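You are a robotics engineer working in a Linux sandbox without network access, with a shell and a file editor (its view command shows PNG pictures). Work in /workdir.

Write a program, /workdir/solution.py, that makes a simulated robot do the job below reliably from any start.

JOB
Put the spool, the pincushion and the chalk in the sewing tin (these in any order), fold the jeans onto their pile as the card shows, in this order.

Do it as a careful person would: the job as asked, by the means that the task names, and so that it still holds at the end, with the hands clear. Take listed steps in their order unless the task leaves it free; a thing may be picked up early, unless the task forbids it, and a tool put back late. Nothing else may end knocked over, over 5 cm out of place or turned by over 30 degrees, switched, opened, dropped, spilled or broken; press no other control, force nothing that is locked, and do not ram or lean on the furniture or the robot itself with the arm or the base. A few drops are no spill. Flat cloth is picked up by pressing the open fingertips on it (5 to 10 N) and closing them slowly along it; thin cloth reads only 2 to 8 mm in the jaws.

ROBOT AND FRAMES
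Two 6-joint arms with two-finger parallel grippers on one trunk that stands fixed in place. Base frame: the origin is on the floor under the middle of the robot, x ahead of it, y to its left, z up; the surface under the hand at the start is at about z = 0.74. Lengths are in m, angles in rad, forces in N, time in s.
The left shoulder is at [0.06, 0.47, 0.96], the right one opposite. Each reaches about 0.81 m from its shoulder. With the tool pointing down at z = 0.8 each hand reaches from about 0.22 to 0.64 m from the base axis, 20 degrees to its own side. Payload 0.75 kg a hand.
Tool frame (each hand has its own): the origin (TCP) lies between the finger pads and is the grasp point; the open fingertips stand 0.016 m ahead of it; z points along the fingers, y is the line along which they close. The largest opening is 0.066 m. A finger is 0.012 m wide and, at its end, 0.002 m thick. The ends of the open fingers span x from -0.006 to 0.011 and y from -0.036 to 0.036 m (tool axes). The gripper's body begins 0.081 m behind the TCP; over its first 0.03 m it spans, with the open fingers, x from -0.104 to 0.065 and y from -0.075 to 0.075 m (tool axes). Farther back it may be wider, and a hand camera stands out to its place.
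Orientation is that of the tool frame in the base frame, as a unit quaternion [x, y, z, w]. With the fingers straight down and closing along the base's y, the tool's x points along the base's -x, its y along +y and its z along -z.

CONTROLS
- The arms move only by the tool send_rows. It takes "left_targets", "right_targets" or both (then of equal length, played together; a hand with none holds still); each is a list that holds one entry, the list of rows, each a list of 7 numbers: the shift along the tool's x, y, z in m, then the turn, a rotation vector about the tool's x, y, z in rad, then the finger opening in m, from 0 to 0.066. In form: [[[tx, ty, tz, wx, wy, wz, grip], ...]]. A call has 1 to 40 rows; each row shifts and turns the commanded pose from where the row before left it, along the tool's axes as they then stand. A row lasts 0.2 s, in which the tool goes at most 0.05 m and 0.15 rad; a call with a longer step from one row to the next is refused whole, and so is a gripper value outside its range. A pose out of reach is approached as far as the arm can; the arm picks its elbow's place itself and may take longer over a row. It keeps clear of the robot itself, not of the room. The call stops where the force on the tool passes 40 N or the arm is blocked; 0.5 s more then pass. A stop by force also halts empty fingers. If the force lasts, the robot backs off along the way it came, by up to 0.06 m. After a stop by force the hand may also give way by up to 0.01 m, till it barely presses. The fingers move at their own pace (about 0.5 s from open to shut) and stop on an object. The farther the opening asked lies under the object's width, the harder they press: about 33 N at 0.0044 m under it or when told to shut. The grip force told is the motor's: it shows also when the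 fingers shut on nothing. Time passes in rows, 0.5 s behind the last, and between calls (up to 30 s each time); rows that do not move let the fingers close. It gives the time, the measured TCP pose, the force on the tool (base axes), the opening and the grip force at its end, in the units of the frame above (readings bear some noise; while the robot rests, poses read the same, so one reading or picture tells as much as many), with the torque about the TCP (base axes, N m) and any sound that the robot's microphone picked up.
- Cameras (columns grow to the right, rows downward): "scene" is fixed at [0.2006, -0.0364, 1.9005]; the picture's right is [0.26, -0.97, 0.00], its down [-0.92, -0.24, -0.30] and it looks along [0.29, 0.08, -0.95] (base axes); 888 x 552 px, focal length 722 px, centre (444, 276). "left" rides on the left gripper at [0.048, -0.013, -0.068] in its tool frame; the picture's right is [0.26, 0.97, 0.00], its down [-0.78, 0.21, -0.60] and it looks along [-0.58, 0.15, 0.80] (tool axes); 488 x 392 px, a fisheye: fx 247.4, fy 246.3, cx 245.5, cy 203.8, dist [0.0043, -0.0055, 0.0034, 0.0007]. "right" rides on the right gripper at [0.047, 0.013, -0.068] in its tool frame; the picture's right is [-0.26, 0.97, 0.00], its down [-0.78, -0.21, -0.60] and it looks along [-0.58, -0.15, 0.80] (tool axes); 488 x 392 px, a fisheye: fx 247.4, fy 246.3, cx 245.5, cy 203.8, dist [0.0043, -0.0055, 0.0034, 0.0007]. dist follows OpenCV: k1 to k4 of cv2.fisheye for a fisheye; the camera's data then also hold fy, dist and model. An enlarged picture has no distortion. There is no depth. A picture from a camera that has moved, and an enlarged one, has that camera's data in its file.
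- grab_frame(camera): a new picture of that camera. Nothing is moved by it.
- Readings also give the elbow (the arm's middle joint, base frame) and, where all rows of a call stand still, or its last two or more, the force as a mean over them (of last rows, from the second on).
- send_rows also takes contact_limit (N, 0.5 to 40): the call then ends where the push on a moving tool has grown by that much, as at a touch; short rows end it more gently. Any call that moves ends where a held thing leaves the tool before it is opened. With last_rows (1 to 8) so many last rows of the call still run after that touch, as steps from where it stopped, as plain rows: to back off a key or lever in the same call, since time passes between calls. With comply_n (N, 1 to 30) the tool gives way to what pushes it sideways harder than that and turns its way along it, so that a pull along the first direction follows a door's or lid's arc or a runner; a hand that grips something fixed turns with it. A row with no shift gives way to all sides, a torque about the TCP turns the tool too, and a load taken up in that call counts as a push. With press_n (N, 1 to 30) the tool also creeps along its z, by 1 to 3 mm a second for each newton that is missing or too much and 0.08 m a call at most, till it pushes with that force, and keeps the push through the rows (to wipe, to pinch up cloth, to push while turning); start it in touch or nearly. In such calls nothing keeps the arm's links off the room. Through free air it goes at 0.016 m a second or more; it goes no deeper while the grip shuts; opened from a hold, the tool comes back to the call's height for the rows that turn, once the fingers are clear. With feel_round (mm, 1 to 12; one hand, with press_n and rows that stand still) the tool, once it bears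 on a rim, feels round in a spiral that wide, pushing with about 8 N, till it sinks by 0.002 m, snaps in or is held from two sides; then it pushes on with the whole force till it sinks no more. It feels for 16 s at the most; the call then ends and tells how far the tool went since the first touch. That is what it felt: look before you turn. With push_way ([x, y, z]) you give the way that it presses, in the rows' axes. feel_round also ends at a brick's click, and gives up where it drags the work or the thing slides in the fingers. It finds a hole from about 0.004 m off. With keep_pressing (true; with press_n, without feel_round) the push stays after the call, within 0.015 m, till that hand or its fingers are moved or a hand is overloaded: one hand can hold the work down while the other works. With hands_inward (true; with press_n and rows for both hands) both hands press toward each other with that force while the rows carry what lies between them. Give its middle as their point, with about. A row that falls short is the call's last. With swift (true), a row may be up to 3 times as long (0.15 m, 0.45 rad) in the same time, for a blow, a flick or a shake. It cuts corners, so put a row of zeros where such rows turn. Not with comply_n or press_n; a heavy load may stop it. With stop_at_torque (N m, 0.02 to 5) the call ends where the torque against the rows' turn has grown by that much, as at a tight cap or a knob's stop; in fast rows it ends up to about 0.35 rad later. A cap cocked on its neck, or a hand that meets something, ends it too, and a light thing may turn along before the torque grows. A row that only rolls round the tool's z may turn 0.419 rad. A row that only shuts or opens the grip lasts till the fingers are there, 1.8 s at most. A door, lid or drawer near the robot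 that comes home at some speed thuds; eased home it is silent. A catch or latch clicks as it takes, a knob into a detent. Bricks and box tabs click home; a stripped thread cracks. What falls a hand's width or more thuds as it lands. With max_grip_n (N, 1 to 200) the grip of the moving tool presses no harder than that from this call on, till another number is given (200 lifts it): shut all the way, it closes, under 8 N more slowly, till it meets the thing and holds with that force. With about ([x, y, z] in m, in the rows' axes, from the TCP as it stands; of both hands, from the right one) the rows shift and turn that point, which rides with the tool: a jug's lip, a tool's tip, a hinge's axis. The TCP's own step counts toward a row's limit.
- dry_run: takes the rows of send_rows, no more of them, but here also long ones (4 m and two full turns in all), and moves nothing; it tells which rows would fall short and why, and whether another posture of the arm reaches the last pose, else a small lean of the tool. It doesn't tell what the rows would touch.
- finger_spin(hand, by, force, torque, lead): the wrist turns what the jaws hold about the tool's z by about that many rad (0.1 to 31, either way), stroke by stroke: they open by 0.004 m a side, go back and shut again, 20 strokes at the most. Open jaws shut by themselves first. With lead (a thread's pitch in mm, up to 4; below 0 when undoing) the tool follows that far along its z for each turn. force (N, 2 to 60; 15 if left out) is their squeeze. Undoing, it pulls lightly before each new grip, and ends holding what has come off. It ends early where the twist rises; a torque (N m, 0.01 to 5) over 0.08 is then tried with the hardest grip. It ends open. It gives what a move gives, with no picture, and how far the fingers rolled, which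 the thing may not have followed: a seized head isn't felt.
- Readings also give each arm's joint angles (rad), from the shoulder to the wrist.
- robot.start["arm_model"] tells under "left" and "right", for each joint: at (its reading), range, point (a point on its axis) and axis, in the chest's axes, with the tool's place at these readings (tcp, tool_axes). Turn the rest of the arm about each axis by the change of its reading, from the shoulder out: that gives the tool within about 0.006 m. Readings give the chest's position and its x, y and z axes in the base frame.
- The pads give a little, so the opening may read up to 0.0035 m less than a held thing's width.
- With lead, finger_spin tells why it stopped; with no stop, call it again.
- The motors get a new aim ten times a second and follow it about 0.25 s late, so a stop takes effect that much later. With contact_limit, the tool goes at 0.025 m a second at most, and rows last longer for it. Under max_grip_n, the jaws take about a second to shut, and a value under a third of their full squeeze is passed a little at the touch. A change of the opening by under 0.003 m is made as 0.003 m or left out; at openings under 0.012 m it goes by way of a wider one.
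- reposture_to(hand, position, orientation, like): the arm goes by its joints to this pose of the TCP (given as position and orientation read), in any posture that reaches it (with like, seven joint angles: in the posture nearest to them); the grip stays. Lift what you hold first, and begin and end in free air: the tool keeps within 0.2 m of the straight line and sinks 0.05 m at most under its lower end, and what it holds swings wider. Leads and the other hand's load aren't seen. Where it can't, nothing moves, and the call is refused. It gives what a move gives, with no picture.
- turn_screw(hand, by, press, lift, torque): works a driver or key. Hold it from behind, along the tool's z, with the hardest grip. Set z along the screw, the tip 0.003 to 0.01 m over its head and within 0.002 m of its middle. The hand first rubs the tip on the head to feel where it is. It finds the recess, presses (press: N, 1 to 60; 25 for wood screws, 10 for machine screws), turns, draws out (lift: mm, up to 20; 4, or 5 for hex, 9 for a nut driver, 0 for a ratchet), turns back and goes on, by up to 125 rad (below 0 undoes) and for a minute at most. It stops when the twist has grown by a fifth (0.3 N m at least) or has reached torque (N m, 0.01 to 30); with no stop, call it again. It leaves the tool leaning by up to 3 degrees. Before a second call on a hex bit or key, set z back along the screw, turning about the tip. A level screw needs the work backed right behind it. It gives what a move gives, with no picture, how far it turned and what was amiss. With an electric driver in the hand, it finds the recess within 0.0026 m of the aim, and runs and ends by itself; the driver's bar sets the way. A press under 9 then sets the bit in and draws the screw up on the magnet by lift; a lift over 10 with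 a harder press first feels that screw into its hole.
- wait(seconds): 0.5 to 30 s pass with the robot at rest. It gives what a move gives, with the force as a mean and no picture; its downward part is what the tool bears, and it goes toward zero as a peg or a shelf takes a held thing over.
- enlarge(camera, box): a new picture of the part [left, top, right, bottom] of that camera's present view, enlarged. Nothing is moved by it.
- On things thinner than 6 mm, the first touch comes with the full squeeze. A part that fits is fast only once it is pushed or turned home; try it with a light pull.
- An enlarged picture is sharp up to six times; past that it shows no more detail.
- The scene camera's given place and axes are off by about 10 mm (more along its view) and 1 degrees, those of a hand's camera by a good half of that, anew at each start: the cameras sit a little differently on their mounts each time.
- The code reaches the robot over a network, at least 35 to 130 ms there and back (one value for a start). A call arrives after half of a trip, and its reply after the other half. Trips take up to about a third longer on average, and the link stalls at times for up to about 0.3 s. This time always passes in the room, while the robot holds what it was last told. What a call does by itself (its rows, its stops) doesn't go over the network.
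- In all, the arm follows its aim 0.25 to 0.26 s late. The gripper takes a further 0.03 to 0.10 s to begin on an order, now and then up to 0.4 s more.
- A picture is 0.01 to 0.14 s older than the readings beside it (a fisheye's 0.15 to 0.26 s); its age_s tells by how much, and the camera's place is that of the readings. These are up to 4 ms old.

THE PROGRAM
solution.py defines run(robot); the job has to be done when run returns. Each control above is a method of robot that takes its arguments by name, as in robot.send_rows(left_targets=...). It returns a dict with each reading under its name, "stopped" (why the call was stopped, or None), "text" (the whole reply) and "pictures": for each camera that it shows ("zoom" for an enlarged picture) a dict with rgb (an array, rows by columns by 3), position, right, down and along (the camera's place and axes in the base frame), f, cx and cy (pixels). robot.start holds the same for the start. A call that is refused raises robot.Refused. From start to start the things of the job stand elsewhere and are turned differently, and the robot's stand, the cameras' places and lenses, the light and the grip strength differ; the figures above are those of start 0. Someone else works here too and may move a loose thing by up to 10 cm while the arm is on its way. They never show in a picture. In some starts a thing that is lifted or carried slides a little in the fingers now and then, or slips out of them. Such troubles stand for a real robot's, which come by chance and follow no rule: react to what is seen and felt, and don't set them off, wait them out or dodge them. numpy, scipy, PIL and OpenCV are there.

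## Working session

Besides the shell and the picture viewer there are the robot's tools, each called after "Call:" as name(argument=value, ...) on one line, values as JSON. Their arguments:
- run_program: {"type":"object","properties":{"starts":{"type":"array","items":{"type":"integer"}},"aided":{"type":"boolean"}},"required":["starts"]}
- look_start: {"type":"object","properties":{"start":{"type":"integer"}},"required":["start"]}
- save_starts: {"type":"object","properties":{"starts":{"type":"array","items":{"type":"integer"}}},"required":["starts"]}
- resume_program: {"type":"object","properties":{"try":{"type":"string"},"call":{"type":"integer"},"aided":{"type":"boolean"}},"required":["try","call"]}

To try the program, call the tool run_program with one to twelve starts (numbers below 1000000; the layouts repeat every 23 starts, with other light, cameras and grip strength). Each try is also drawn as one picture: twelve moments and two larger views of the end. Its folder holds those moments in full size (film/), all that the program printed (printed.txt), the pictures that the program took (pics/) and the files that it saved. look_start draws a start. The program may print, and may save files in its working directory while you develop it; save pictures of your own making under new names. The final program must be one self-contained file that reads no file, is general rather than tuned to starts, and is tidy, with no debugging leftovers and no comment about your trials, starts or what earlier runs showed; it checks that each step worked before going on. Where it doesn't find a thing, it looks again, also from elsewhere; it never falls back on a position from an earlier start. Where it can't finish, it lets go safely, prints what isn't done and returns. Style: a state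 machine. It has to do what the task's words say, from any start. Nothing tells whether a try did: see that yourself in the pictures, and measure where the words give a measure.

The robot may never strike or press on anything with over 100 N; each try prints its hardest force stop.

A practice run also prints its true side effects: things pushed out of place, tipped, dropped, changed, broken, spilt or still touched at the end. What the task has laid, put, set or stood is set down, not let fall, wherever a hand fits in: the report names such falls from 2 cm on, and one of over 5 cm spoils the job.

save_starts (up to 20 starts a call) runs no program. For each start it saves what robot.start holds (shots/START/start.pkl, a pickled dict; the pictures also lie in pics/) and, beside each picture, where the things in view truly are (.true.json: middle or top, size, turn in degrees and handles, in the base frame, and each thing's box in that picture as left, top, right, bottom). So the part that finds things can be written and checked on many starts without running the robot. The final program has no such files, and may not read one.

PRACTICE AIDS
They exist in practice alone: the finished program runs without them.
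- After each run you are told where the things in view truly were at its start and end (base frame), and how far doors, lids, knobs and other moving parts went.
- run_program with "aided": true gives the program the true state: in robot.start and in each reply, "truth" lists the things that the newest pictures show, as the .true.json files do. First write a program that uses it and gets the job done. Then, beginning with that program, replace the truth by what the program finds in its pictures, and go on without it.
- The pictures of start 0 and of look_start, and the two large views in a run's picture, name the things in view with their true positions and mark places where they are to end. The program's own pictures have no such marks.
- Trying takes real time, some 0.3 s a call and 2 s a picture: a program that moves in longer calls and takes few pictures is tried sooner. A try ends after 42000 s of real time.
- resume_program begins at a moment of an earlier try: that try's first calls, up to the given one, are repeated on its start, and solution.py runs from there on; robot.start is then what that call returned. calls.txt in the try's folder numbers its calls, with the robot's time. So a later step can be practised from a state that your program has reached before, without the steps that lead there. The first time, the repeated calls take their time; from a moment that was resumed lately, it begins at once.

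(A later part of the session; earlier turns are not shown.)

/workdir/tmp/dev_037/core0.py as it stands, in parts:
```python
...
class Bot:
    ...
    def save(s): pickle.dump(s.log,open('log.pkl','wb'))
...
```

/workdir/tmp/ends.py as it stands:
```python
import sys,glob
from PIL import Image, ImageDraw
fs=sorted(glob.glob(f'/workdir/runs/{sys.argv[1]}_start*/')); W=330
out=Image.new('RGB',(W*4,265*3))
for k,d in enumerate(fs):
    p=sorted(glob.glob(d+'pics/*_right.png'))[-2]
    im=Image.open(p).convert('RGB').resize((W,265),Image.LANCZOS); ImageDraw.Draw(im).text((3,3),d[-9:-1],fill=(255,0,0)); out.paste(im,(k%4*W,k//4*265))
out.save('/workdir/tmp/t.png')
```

```bash
cd /workdir && cmp solution.py tmp/final_v4.py && echo same && python3 tmp/ends.py 037 && ls runs | grep '^037' && for d in runs/037_start*; do echo $d $(ls $d/pics | grep -c scene.png) $(wc -l < $d/calls.txt); done
```

```text
same
037_start324
037_start325
037_start326
037_start327
037_start328
037_start329
037_start330
037_start331
037_start332
037_start333
037_start334
037_start346
runs/037_start324 1 194
runs/037_start325 1 193
runs/037_start326 1 194
runs/037_start327 2 211
runs/037_start328 1 203
runs/037_start329 1 186
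runs/037_start330 1 192
runs/037_start331 2 241
runs/037_start332 1 194
runs/037_start333 2 207
runs/037_start334 1 201
runs/037_start346 1 199
```

```bash
cd /workdir && for s in 327 330 331; do echo "== $s"; cat runs/037_start$s/printed.txt | head -60; ls runs/037_start$s; ls runs/037_start$s/pics | grep png | tr '\n' ' '; done
```

```text
== 327
Done: the things are in the tin, the jeans within 4 mm of the pile.
calls.txt
film
film.png
pics
printed.txt
solution.py
000_left.png 000_right.png 000_scene.png 003_left.png 004_right.png 007_left.png 008_right.png 010_left.png 011_right.png 014_left.png 015_right.png 017_left.png 018_right.png 021_left.png 022_right.png 024_left.png 025_right.png 027_left.png 028_right.png 031_left.png 032_right.png 036_left.png 038_left.png 040_left.png 049_left.png 063_left.png 065_left.png 069_left.png 080_left.png 090_left.png 093_left.png 096_right.png 118_left.png 135_scene.png 138_left.png 147_left.png 158_left.png 160_left.png 162_left.png 163_right.png 165_left.png 166_right.png 172_left.png 173_right.png 179_left.png 180_right.png 182_right.png 183_left.png 190_left.png 196_right.png 197_left.png 204_right.png 211_left.png 212_right.png 214_left.png 215_right.png 218_right.png 221_right.png 223_right.png 225_right.png 240_right.png 242_right.png 244_right.png 246_right.png == 330
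Done: the things are in the tin, the jeans within 2 mm of the pile.
calls.txt
film
film.png
pics
printed.txt
solution.py
000_left.png 000_right.png 000_scene.png 003_left.png 004_right.png 007_left.png 008_right.png 010_left.png 011_right.png 014_left.png 015_zoom.png 016_right.png 018_left.png 019_right.png 022_left.png 023_right.png 025_left.png 026_right.png 028_left.png 029_right.png 032_left.png 033_right.png 037_left.png 039_left.png 043_left.png 051_left.png 064_left.png 066_left.png 069_left.png 078_left.png 088_left.png 090_left.png 094_right.png 115_left.png 122_left.png 133_left.png 135_left.png 138_left.png 139_right.png 141_left.png 142_right.png 148_left.png 149_right.png 155_left.png 156_right.png 158_right.png 159_left.png 166_left.png 172_right.png 173_left.png 180_right.png 187_left.png 188_right.png 190_left.png 191_right.png 195_right.png 197_right.png 199_right.png 201_right.png 216_right.png 219_right.png 221_right.png 223_right.png == 331
Done: the things are in the tin, the jeans within 0 mm of the pile.
calls.txt
film
film.png
pics
printed.txt
solution.py
000_left.png 000_right.png 000_scene.png 003_left.png 004_right.png 007_left.png 008_right.png 010_left.png 011_right.png 014_left.png 015_right.png 017_left.png 018_right.png 021_left.png 022_right.png 024_left.png 025_right.png 027_left.png 028_right.png 031_left.png 032_right.png 036_left.png 039_left.png 042_left.png 049_left.png 060_left.png 062_left.png 066_left.png 075_left.png 077_left.png 087_left.png 089_left.png 093_right.png 104_scene.png 107_right.png 120_left.png 121_right.png 123_left.png 124_right.png 127_left.png 128_right.png 130_left.png 131_right.png 133_left.png 134_right.png 137_left.png 138_right.png 140_left.png 141_right.png 143_left.png 144_right.png 146_left.png 147_right.png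 152_right.png 171_left.png 179_left.png 189_left.png 191_left.png 193_left.png 194_right.png 196_left.png 197_right.png 203_left.png 204_right.png 210_left.png 211_right.png 213_right.png 214_left.png 220_left.png 227_right.png 228_left.png 235_right.png 241_left.png 242_right.png 244_left.png 245_right.png 249_right.png 251_right.png 253_right.png 255_right.png 270_right.png 272_right.png 274_right.png 276_right.png 
```

View /workdir/tmp/t.png

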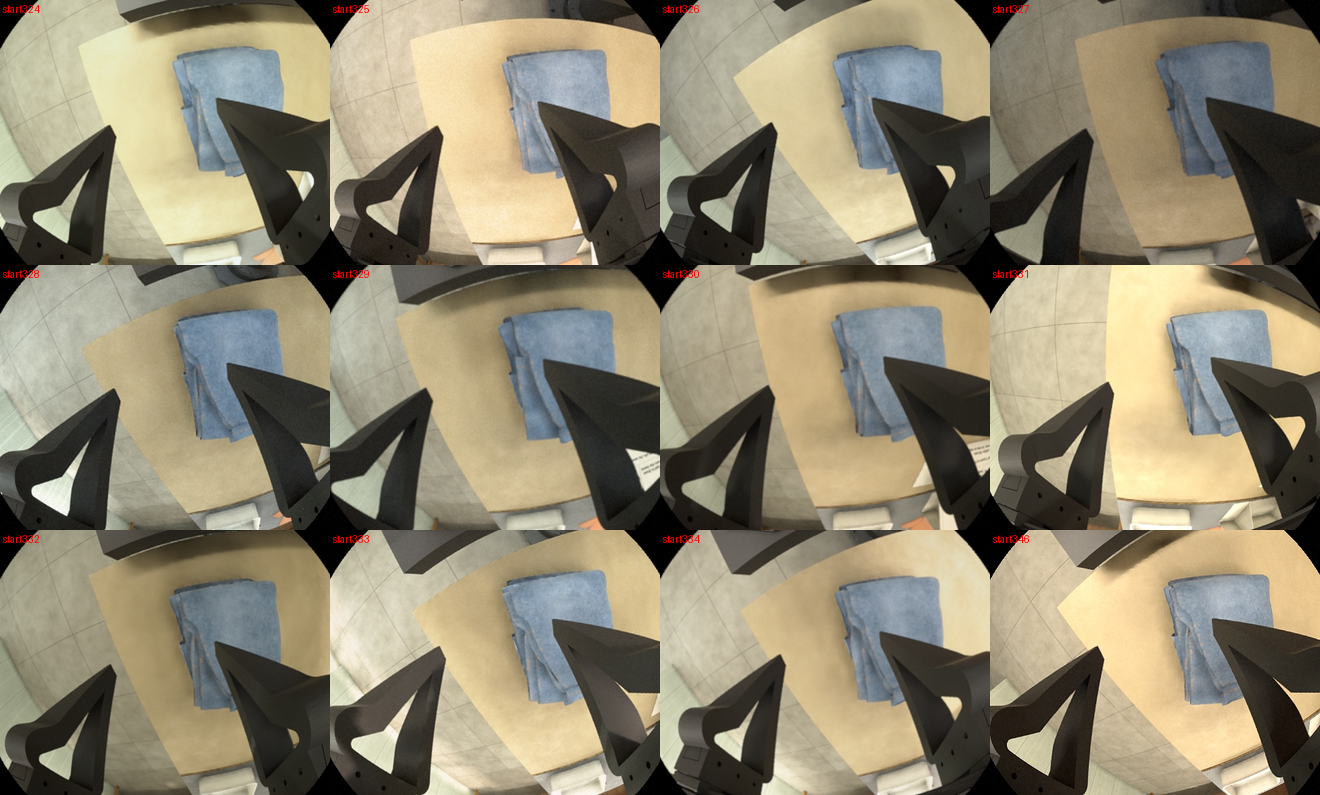

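View /workdir/runs/037_start330/film.png

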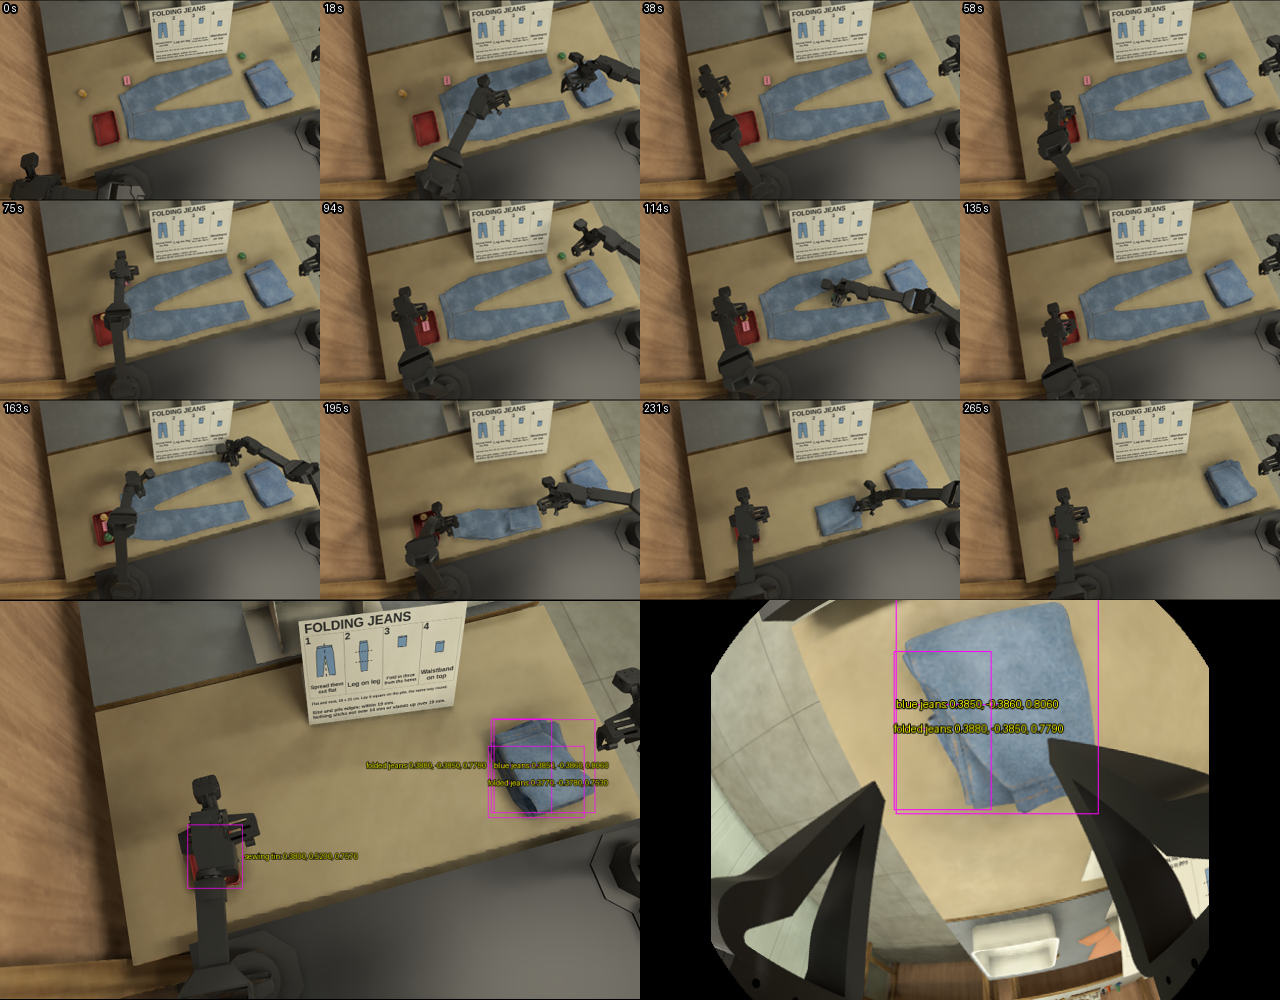

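```bash
cd /workdir && for s in 327 331 333; do echo "== $s"; ls runs/037_start$s/pics | grep scene.png; done; sed -n 95,125p runs/037_start327/calls.txt | cut -c1-200; echo; sed -n 78,100p runs/037_start331/calls.txt | cut -c1-200; ls runs/037_start333/pics | grep png | tr '\n' ' '; echo; ls runs/037_start330/pics | grep png | tr '\n' ' '
```

```text
== 327
000_scene.png
135_scene.png
== 331
000_scene.png
104_scene.png
== 333
000_scene.png
104_scene.png
95 128.8 s send_rows
96 130.0 s send_rows
97 130.1 s grab_frame
98 131.5 s send_rows
99 132.9 s send_rows
100 133.9 s send_rows
101 136.2 s send_rows
102 137.9 s send_rows
103 138.9 s send_rows
104 143.6 s send_rows
105 148.2 s send_rows
106 152.9 s send_rows
107 157.5 s send_rows
108 158.9 s send_rows
109 163.0 s send_rows
110 163.1 s grab_frame
111 166.1 s send_rows
112 167.3 s send_rows
113 167.4 s grab_frame
114 168.6 s send_rows
115 169.6 s send_rows
116 170.6 s send_rows
117 171.8 s send_rows
118 172.8 s send_rows
119 175.1 s send_rows
120 179.9 s send_rows
121 180.0 s grab_frame
122 181.4 s send_rows
123 182.8 s send_rows
124 183.8 s send_rows
125 184.8 s send_rows

78 110.9 s send_rows
79 111.9 s send_rows
80 113.0 s send_rows
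81 115.0 s send_rows
82 117.7 s send_rows
83 118.7 s send_rows
84 122.5 s send_rows
85 122.7 s grab_frame
86 124.5 s send_rows
87 126.1 s send_rows
88 126.3 s grab_frame
89 127.5 s send_rows
90 128.7 s send_rows
91 130.1 s send_rows
92 131.2 s send_rows
93 133.2 s send_rows
94 136.4 s send_rows
95 137.4 s send_rows
96 140.1 s send_rows
97 140.9 s send_rows
98 141.9 s send_rows
99 142.1 s grab_frame
100 142.2 s grab_frame
000_left.png 000_right.png 000_scene.png 003_left.png 004_right.png 007_left.png 008_right.png 010_left.png 011_right.png 013_left.png 014_right.png 017_left.png 018_right.png 020_left.png 021_right.png 023_left.png 024_right.png 027_left.png 028_right.png 030_left.png 031_right.png 035_left.png 037_left.png 039_left.png 051_left.png 062_left.png 064_left.png 068_left.png 078_left.png 087_left.png 090_left.png 093_right.png 104_scene.png 107_right.png 110_right.png 130_left.png 137_left.png 148_left.png 150_left.png 153_left.png 154_right.png 156_left.png 157_right.png 163_left.png 164_right.png 170_left.png 171_right.png 173_right.png 174_left.png 181_left.png 187_right.png 188_left.png 195_right.png 202_left.png 203_right.png 205_left.png 206_right.png 209_right.png 212_right.png 214_right.png 216_right.png 231_right.png 233_right.png 235_right.png 237_right.png 
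000_left.png 000_right.png 000_scene.png 003_left.png 004_right.png 007_left.png 008_right.png 010_left.png 011_right.png 014_left.png 015_zoom.png 016_right.png 018_left.png 019_right.png 022_left.png 023_right.png 025_left.png 026_right.png 028_left.png 029_right.png 032_left.png 033_right.png 037_left.png 039_left.png 043_left.png 051_left.png 064_left.png 066_left.png 069_left.png 078_left.png 088_left.png 090_left.png 094_right.png 115_left.png 122_left.png 133_left.png 135_left.png 138_left.png 139_right.png 141_left.png 142_right.png 148_left.png 149_right.png 155_left.png 156_right.png 158_right.png 159_left.png 166_left.png 172_right.png 173_left.png 180_right.png 187_left.png 188_right.png 190_left.png 191_right.png 195_right.png 197_right.png 199_right.png 201_right.png 216_right.png 219_right.png 221_right.png 223_right.png 
```

View /workdir/runs/037_start331/film.png

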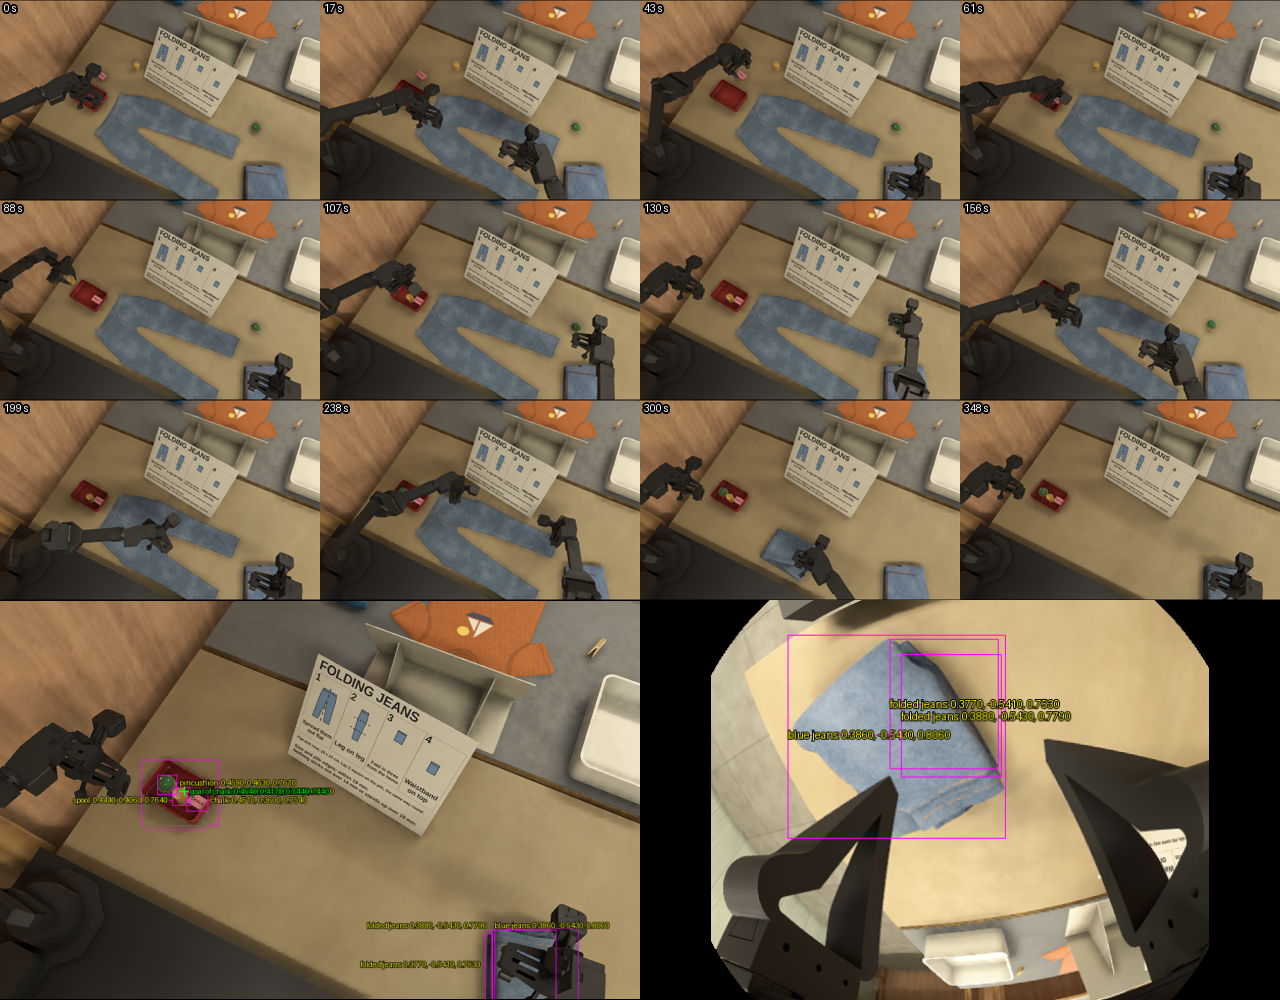

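View /workdir/runs/037_start327/film.png

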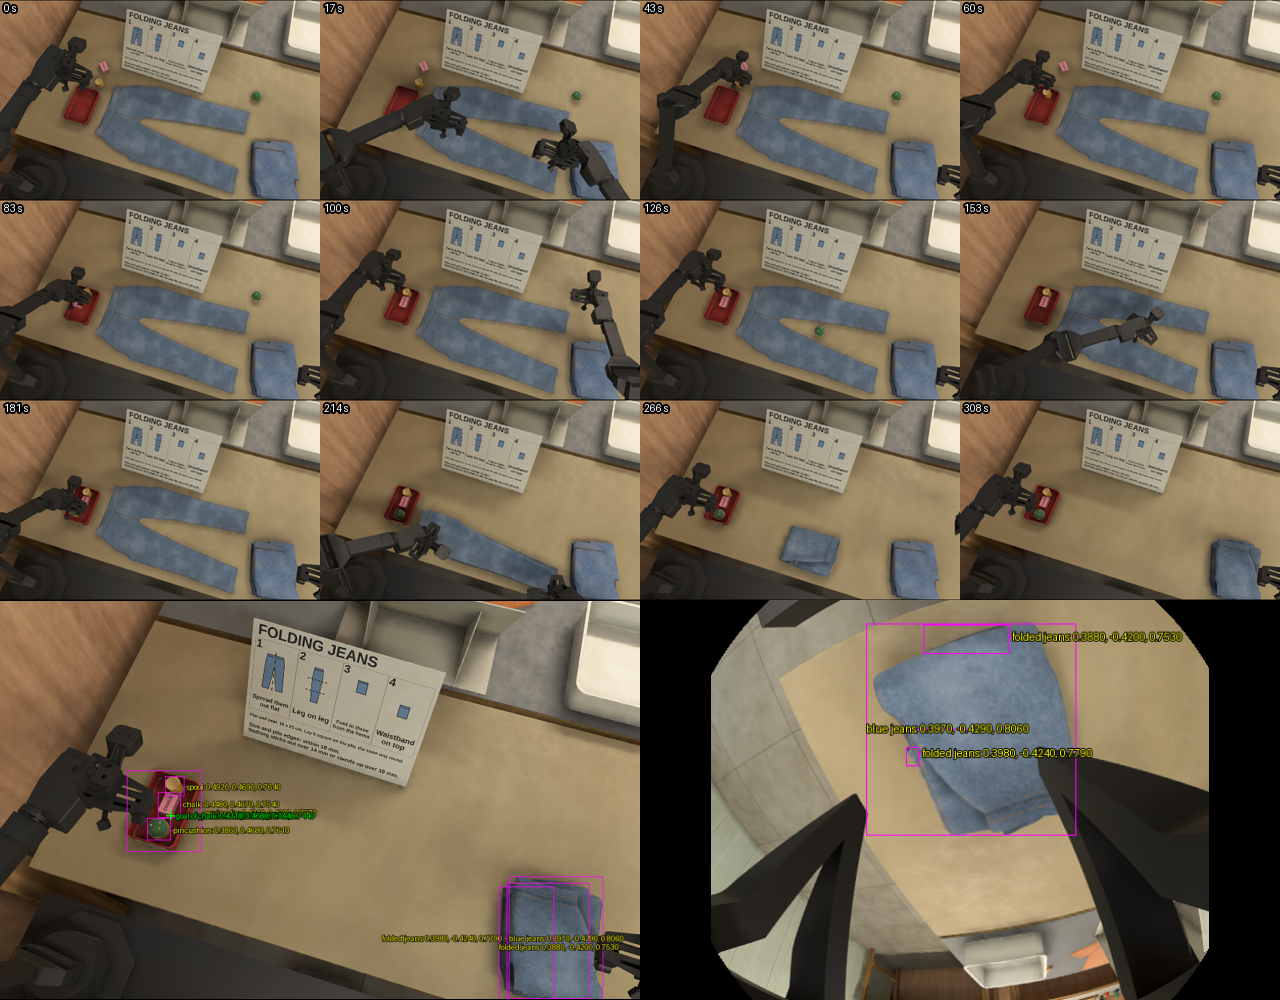

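View /workdir/runs/037_start333/film.png

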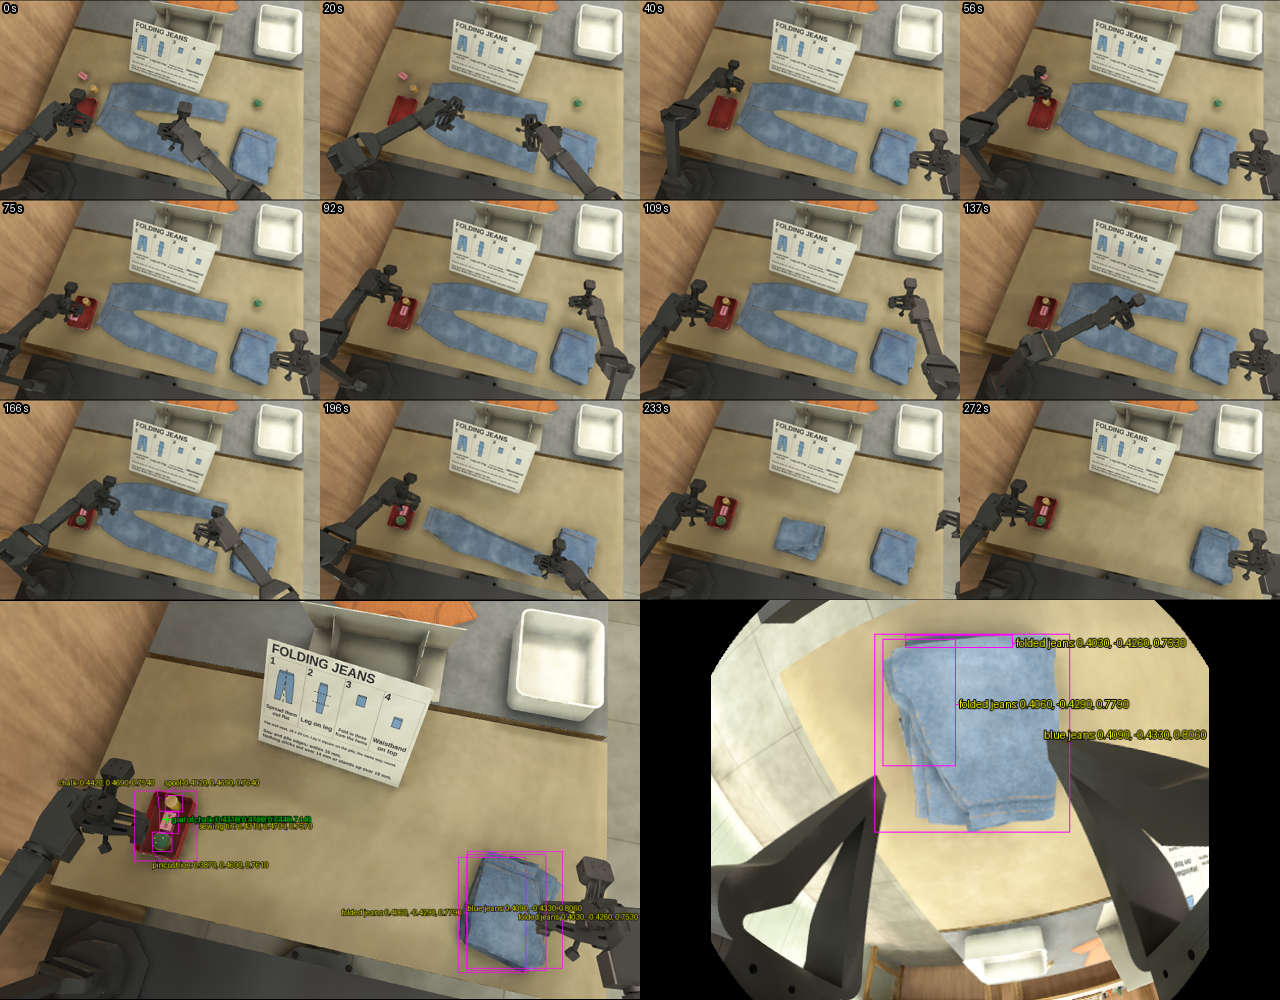

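```bash
cd /workdir && python3 - <<'E'
from PIL import Image, ImageDraw
rows=[("327",["118_left","135_scene","138_left","147_left"]),
      ("331",["093_right","104_scene","107_right","152_right"]),
      ("333",["093_right","104_scene","107_right","110_right"])]
W,H=400,300
im=Image.new("RGB",(W*4,H*3))
d=ImageDraw.Draw(im)
for r,(s,ns) in enumerate(rows):
    for c,n in enumerate(ns):
        p=Image.open(f"runs/037_start{s}/pics/{n}.png").convert("RGB").resize((W,H))
        im.paste(p,(c*W,r*H)); d.text((c*W+3,r*H+3),s+" "+n,fill=(255,0,0))
im.save("tmp/t2.png")
E
sed -n 66,100p runs/037_start331/calls.txt | tr '\n' ';'; echo; sed -n 100,150p runs/037_start331/calls.txt | tr '\n' ';'; echo; grep -n "def pick\|def grasp\|def take\|def stow\|class .*:\|def fetch" solution.py
```

```text
66 94.8 s send_rows;67 97.4 s send_rows;68 99.5 s send_rows;69 101.1 s send_rows;70 103.0 s send_rows;71 103.1 s grab_frame;72 104.4 s send_rows;73 104.5 s grab_frame;74 106.6 s send_rows;75 108.0 s send_rows;76 108.2 s grab_frame;77 109.4 s send_rows;78 110.9 s send_rows;79 111.9 s send_rows;80 113.0 s send_rows;81 115.0 s send_rows;82 117.7 s send_rows;83 118.7 s send_rows;84 122.5 s send_rows;85 122.7 s grab_frame;86 124.5 s send_rows;87 126.1 s send_rows;88 126.3 s grab_frame;89 127.5 s send_rows;90 128.7 s send_rows;91 130.1 s send_rows;92 131.2 s send_rows;93 133.2 s send_rows;94 136.4 s send_rows;95 137.4 s send_rows;96 140.1 s send_rows;97 140.9 s send_rows;98 141.9 s send_rows;99 142.1 s grab_frame;100 142.2 s grab_frame;
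100 142.2 s grab_frame;101 144.3 s send_rows;102 144.4 s grab_frame;103 144.6 s grab_frame;104 147.1 s send_rows;105 147.2 s grab_frame;106 147.4 s grab_frame;107 149.4 s send_rows;108 149.6 s grab_frame;109 149.7 s grab_frame;110 152.4 s send_rows;111 152.5 s grab_frame;112 152.7 s grab_frame;113 155.8 s send_rows;114 155.9 s grab_frame;115 156.1 s grab_frame;116 157.6 s send_rows;117 157.7 s grab_frame;118 157.9 s grab_frame;119 160.3 s send_rows;120 160.5 s grab_frame;121 160.6 s grab_frame;122 163.1 s send_rows;123 163.2 s grab_frame;124 163.4 s grab_frame;125 166.5 s send_rows;126 168.2 s send_rows;127 169.7 s send_rows;128 169.8 s grab_frame;129 171.2 s send_rows;130 172.3 s send_rows;131 173.3 s send_rows;132 174.6 s send_rows;133 176.8 s send_rows;134 182.3 s send_rows;135 183.5 s send_rows;136 184.6 s send_rows;137 185.8 s send_rows;138 188.4 s send_rows;139 190.5 s send_rows;140 192.3 s send_rows;141 195.9 s send_rows;142 198.8 s send_rows;143 200.1 s send_rows;144 200.2 s grab_frame;145 201.4 s send_rows;146 202.6 s send_rows;147 203.7 s send_rows;148 204.9 s send_rows;149 206.9 s send_rows;150 212.6 s send_rows;
45:class Failed(Exception):
101:class Frame:
178:class View:
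273:class Edges:
297:class Arm:
560:class Body:
751:class Footprint:
815:class Pinch:
932:class Shape:
975:class Terrain:
997:class Sighting:
1192:class Grasp:
1286:class Job:
1461:    def take_thing(self):
1550:    def stow_thing(self):
1808:    def take_bundle(self):
```

View /workdir/tmp/t2.png

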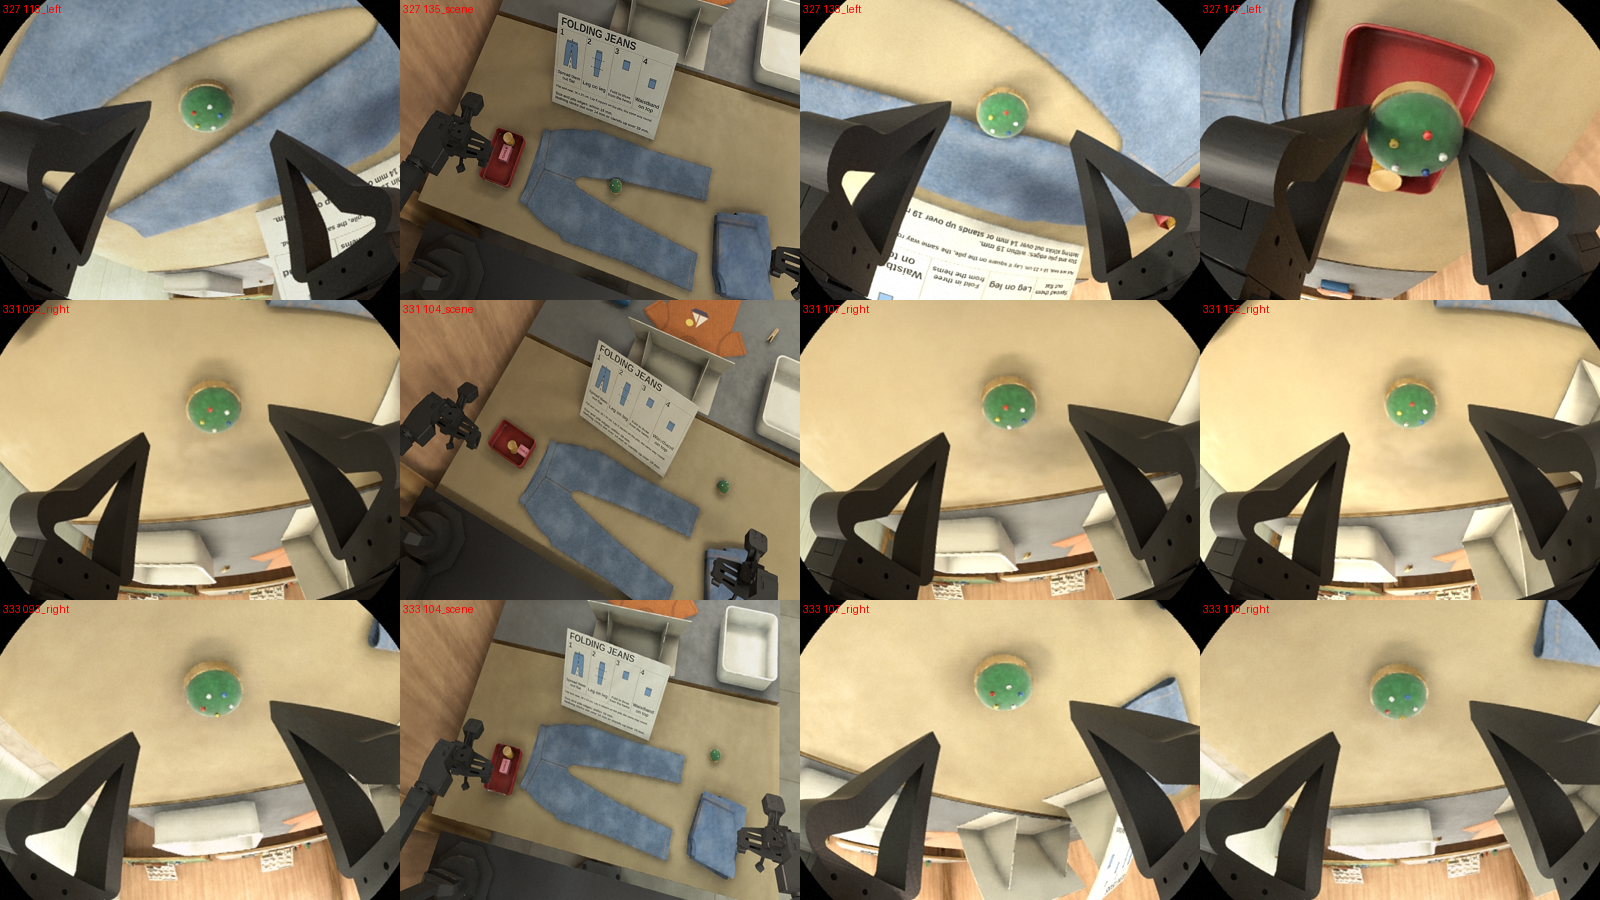

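```bash
cd /workdir && sed -n 1400,1620p solution.py
```

```text
    def hand_for(self, name):
        """The hand that takes a thing: the left, which reaches the tin, unless the right does much better."""
        left, right = (lean_needed(self.arms[side], self.seen[name].place) for side in SIDES)
        return "left" if left <= max(30, right) else "right"

    def choose_thing(self):
        """Go on with the thing nearest to the left shoulder."""
        waiting = [name for name in THINGS if name in self.left_to_do]
        for name in waiting:
            if name not in self.seen:
                self.search(name)
        shoulder = self.arms["left"].shoulder[:2]
        self.name = min(waiting, key=lambda name: np.linalg.norm(self.seen[name].place - shoulder))
        return self.check_tin if self.is_stowed(self.name) else self.approach_thing

    def handover_place(self):
        """The place on the bare table between the legs that both arms reach best."""
        places = self.jeans.out([(0.0, v) for v in np.arange(0.12, 0.33, 0.02)])
        left, right = (self.arms[side] for side in SIDES)
        return min(places, key=lambda place: max(lean_needed(left, place) + 6, lean_needed(right, place)))

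    def plan_grasp(self):
        """A grasp clear of all else. Cloth gets the widest margin: a finger that grazes it takes it along."""
        side = self.hand_for(self.name)
        wanted_lean = lean_needed(self.arms[side], self.handover_place()) if side == "right" else 0
        outlines = {name: cv2.convexHull(np.float32(s.outline()))[:, 0] for name, s in self.seen.items()}
        if self.in_tin(self.name):
            outlines["tin"] = surround(self.seen["tin"].frame, TIN_INSIDE)
        solids = [(outlines[name], s.ground + s.shape.height + 0.004, 0.004)
                  for name, s in self.seen.items() if name != self.name]
        solids.append((rectangle(self.pile, PILE_HALF), PILE_TOP + 0.004, 0.004))
        cloth = self.jeans.out(SPREAD), OVER_CLOTH - 0.004, 0.011
        present_yaw = heading(-self.body.pose(side)[1][:, 0])
        return Grasp(self.arms[side], self.seen[self.name], solids, cloth, present_yaw, wanted_lean)

    def approach_thing(self):
        """Hover over the thing until a fresh look finds it where the hand is set to take it.

        A thing that has fallen into the tin is taken up and set down anew, if the fingers fit in beside it.
        """
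        body, name = self.body, self.name
        earlier = self.attempt(f"take hold of the {name}", 16)
        grasp = self.plan_grasp()
        side, (tip, axes) = grasp.side, grasp.hover(0.075 + 0.01 * (earlier // 2 % 3))
        other = SIDES[side == "left"]
        if abs(body.pose(other)[0][1]) < 0.3:
            self.withdraw(other)
        if np.linalg.norm(body.pose(side)[0] - tip) > 0.15:
            body.move({side: (staging(self.arms[side], tip), axes, OPEN)}, step=0.044)
        view = body.look_from({side: (tip, axes)})[side]
        if not self.sight(name, [view]):
            self.search(name)
            return self.choose_thing
        self.grasp = self.plan_grasp()
        if self.in_tin(name) and (self.grasp.tightness > 0.009 or self.attempt(f"lift the {name} again", 16) > 3):
            self.seated.add(name)
        if self.is_stowed(name):
            return self.check_tin
        steady = self.grasp.side == side and np.linalg.norm(self.grasp.tip - grasp.tip) < 0.02
        return self.take_thing if steady and abs(self.grasp.yaw - grasp.yaw) < 25 else self.approach_thing

    def take_thing(self):
        """Go down round the thing and shut the fingers; the opening tells whether it is in them."""
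        body, grasp, side = self.body, self.grasp, self.grasp.side
        over = at_height(grasp.tip, max(grasp.tip[2] + grasp.thing.shape.height + 0.012, TABLE + 0.048))
        body.move({side: (over, grasp.axes, grasp.opening)}, step=0.025)
        body.settle(side, over, grasp.axes)
        stopped = body.move({side: (grasp.tip, grasp.axes)}, step=0.015)
        blocked = stopped or body.pose(side)[0][2] > grasp.tip[2] + 0.008
        if not blocked:
            body.settle(side, grasp.tip, grasp.axes)
            if grasp.close(body):
                self.seated.discard(self.name)
                return self.stow_thing if side == "left" else self.pass_thing
            body.grip(side, grasp.opening)
        body.move({side: (at_height(body.pose(side)[0], over[2] + 0.02),)}, step=0.025)
        return self.approach_thing

    def carry(self, place, axes, z=CARRYING):
        """Lift the held thing and bring it over this place; tell whether it is still held."""
        body, side = self.body, self.grasp.side
        start = body.pose(side)[0]
        lift = max(CARRYING, self.grasp.tip[2] + 0.03)
        stops = [(at_height(start, lift),), (staging(self.arms[side], start, lift),),
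                 (at_height(place, max(z, lift)), axes)]
        path = body.route(side, stops, step=0.03)
        stopped = body.follow({side: path + path[-1:] * 2})
        return not stopped and self.grasp.holds(body)

    def set_down(self, entry, tip, axes, slack):
        """Lower the held thing at `entry`, shift it to `tip` and let go once it rests there.

        Tell whether it did: it is kept if it meets something more than `slack` above its place.
        """
        body, side = self.body, self.grasp.side
        for goal in (entry + 0.05 * UP, entry + 0.012 * UP, tip + 0.012 * UP):
            if np.linalg.norm(goal - body.pose(side)[0]) > 0.007:
                if body.move({side: (goal, axes)}, step=0.015) or not self.grasp.holds(body):
                    return False
                body.settle(side, at_height(goal, body.pose(side)[0][2]), axes)
        body.follow({side: body.line(side, rows=10)}, press_n=6, push_way=[float(x) for x in -axes[2]])
        if body.pose(side)[0][2] > tip[2] + slack or not self.grasp.holds(body):
            return False
        self.release()
        return True

    def release(self):
        """Open the fingers a little and draw them off the thing."""
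        body, side = self.body, self.grasp.side
        body.grip(side, min(OPEN, body.width(side) + 0.014))
        tip, axes = body.pose(side)
        back = tip - 0.03 * axes[:, 2]
        body.follow({side: body.route(side, [(back,), (at_height(back, CARRYING),)], step=0.02)})

    def after_mishap(self, again):
        """Where a carried thing didn't get down: the same step again, or a search if the hold is lost."""
        body, side = self.body, self.grasp.side
        body.grip(side, 0.0)
        if self.grasp.holds(body):
            return again
        if body.width(side) > 0.005:
            self.put_down(side)
        self.search(self.name)
        return self.choose_thing

    def pass_thing(self):
        """Set the thing down where the left hand can take it."""
        grasp = self.grasp
        self.attempt(f"pass the {self.name} to the left hand", 5)
        place = self.handover_place()
        yaw = self.arms["right"].outward(place)
        tip, axes = grasp.tip_for(place, TABLE, yaw), pointing_down(yaw, grasp.lean, yaw)
        if not (self.carry(tip, axes) and self.set_down(tip, tip, axes, slack=0.03)):
            return self.after_mishap(self.pass_thing)
        self.seen[self.name] = grasp.thing_at(place, yaw)
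        return self.approach_thing

    def tin_frame(self):
        """The tin's frame, heading along its length away from the robot."""
        frame = self.seen["tin"].frame
        return Frame(frame.origin, wrap(frame.yaw + 30, 180) - 30)

    def sight_tin(self, views, **options):
        """Look for the tin; if it is seen elsewhere than before, what is in it has gone along."""
        before, inside = self.tin_frame(), [name for name in THINGS if self.in_tin(name)]
        found = self.sight("tin", views, **options)
        for name in inside:
            self.seen[name] = self.seen[name].carried(before, self.tin_frame())
        return found

    def stow_thing(self):
        """Bring the thing over the tin, see that this hasn't moved and set the thing down in it.

        It goes down where there is room to spare. If more are to come, it is then moved up to the far end.
        """
        grasp, tin, known = self.grasp, self.tin_frame(), self.seen["tin"]
        self.attempt(f"bring the {self.name} over the tin", 12)
        lean = min(grasp.lean, max(26, grasp.lean - 12))
        axes = pointing_down(tin.yaw, lean, tin.yaw)
        lookout = tin.out((0.04 * (self.tries["see the tin"] % 3) - 0.035 - 0.001 * lean, 0.0))
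        lookout[0] = max(lookout[0], NEAREST + 0.001 * lean)
        if not self.carry(lookout, axes, CARRYING + 0.02):
            return self.after_mishap(self.stow_thing)
        view = grasp.look(self.body)
        found = self.sight_tin([view], known=known) or self.sight_tin([self.body.look("scene")], farthest=2.0)
        if found is None:
            self.attempt("see the tin", 6)
        if found is not known:
            return self.stow_thing
        earlier = self.attempt(f"put the {self.name} in the tin", 6)
        stowed = [self.seen[name] for name in THINGS if name != self.name and self.in_tin(name)]
        near, far = free_stretch(tin, stowed) + np.array([0.5, -0.5]) * grasp.length
        entry = max(far - 0.025, (near + far) / 2) + (0.0, -0.008, 0.008)[earlier % 3]
        end = max(entry, far - 0.003) if len(stowed) < len(THINGS) - 1 else entry
        tips = [grasp.tip_for(tin.out((along, 0.0)), TIN_FLOOR, tin.yaw) for along in (entry, end)]
        if not self.set_down(*tips, axes, slack=0.006 + 0.006 * earlier):
            return self.after_mishap(self.stow_thing)
        self.seen[self.name] = grasp.thing_at(tin.out((end, 0.0)), tin.yaw)
        self.seated.add(self.name)
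        return self.check_tin

    def check_tin(self):
        """Look into the tin from above and note which of the things are in it."""
        self.attempt("get all three things into the tin", 14)
        if "tin" not in self.seen:
            self.search("tin")
        tin = self.tin_frame()
        views = [self.body.look_from({"left": self.body.above("left", tin.out(aim), 0.25, tin.yaw)})["left"]
                 for aim in ((-0.01, -0.05), (0.03, 0.0))]
        if not self.sight_tin(views[1:]):
            del self.seen["tin"]
        if "tin" not in self.seen or np.linalg.norm(self.seen["tin"].place - tin.origin) > 0.03:
            return self.check_tin
        for name in THINGS:
            if not self.sight(name, views, farthest=0.35) and self.in_tin(name):
                if not any(covers_tin_floor(view, self.seen[name].place) for view in views):
                    del self.seen[name]
        self.left_to_do = [name for name in THINGS if not self.is_stowed(name)] + ["jeans"]
        return self.choose_thing if len(self.left_to_do) > 1 else self.find_jeans

    # ------------------------------------------------ folding

    def look_down(self, places, height=0.24, yaw=None):
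        """A picture from above {side: place} with each of these hands."""
        yaw = self.jeans.yaw if yaw is None else yaw
        poses = {side: self.body.above(side, place, height, yaw) for side, place in places.items()}
        return self.body.look_from(poses)

    def find_jeans(self):
        """See where the spread jeans lie now."""
        height = 0.26 + 0.02 * self.attempt("find the jeans spread out", 5)
        views = []
        for u in (-0.06, 0.08):
            places = {"left": self.jeans.out((u, 0.55)), "right": self.jeans.out((u, 0.1))}
            views += self.look_down(places, height).values()
        jeans, share = find_spread(views, self.jeans)
        if share < 0.6:
            return self.find_jeans
        self.jeans = jeans
        return self.fold_legs
```

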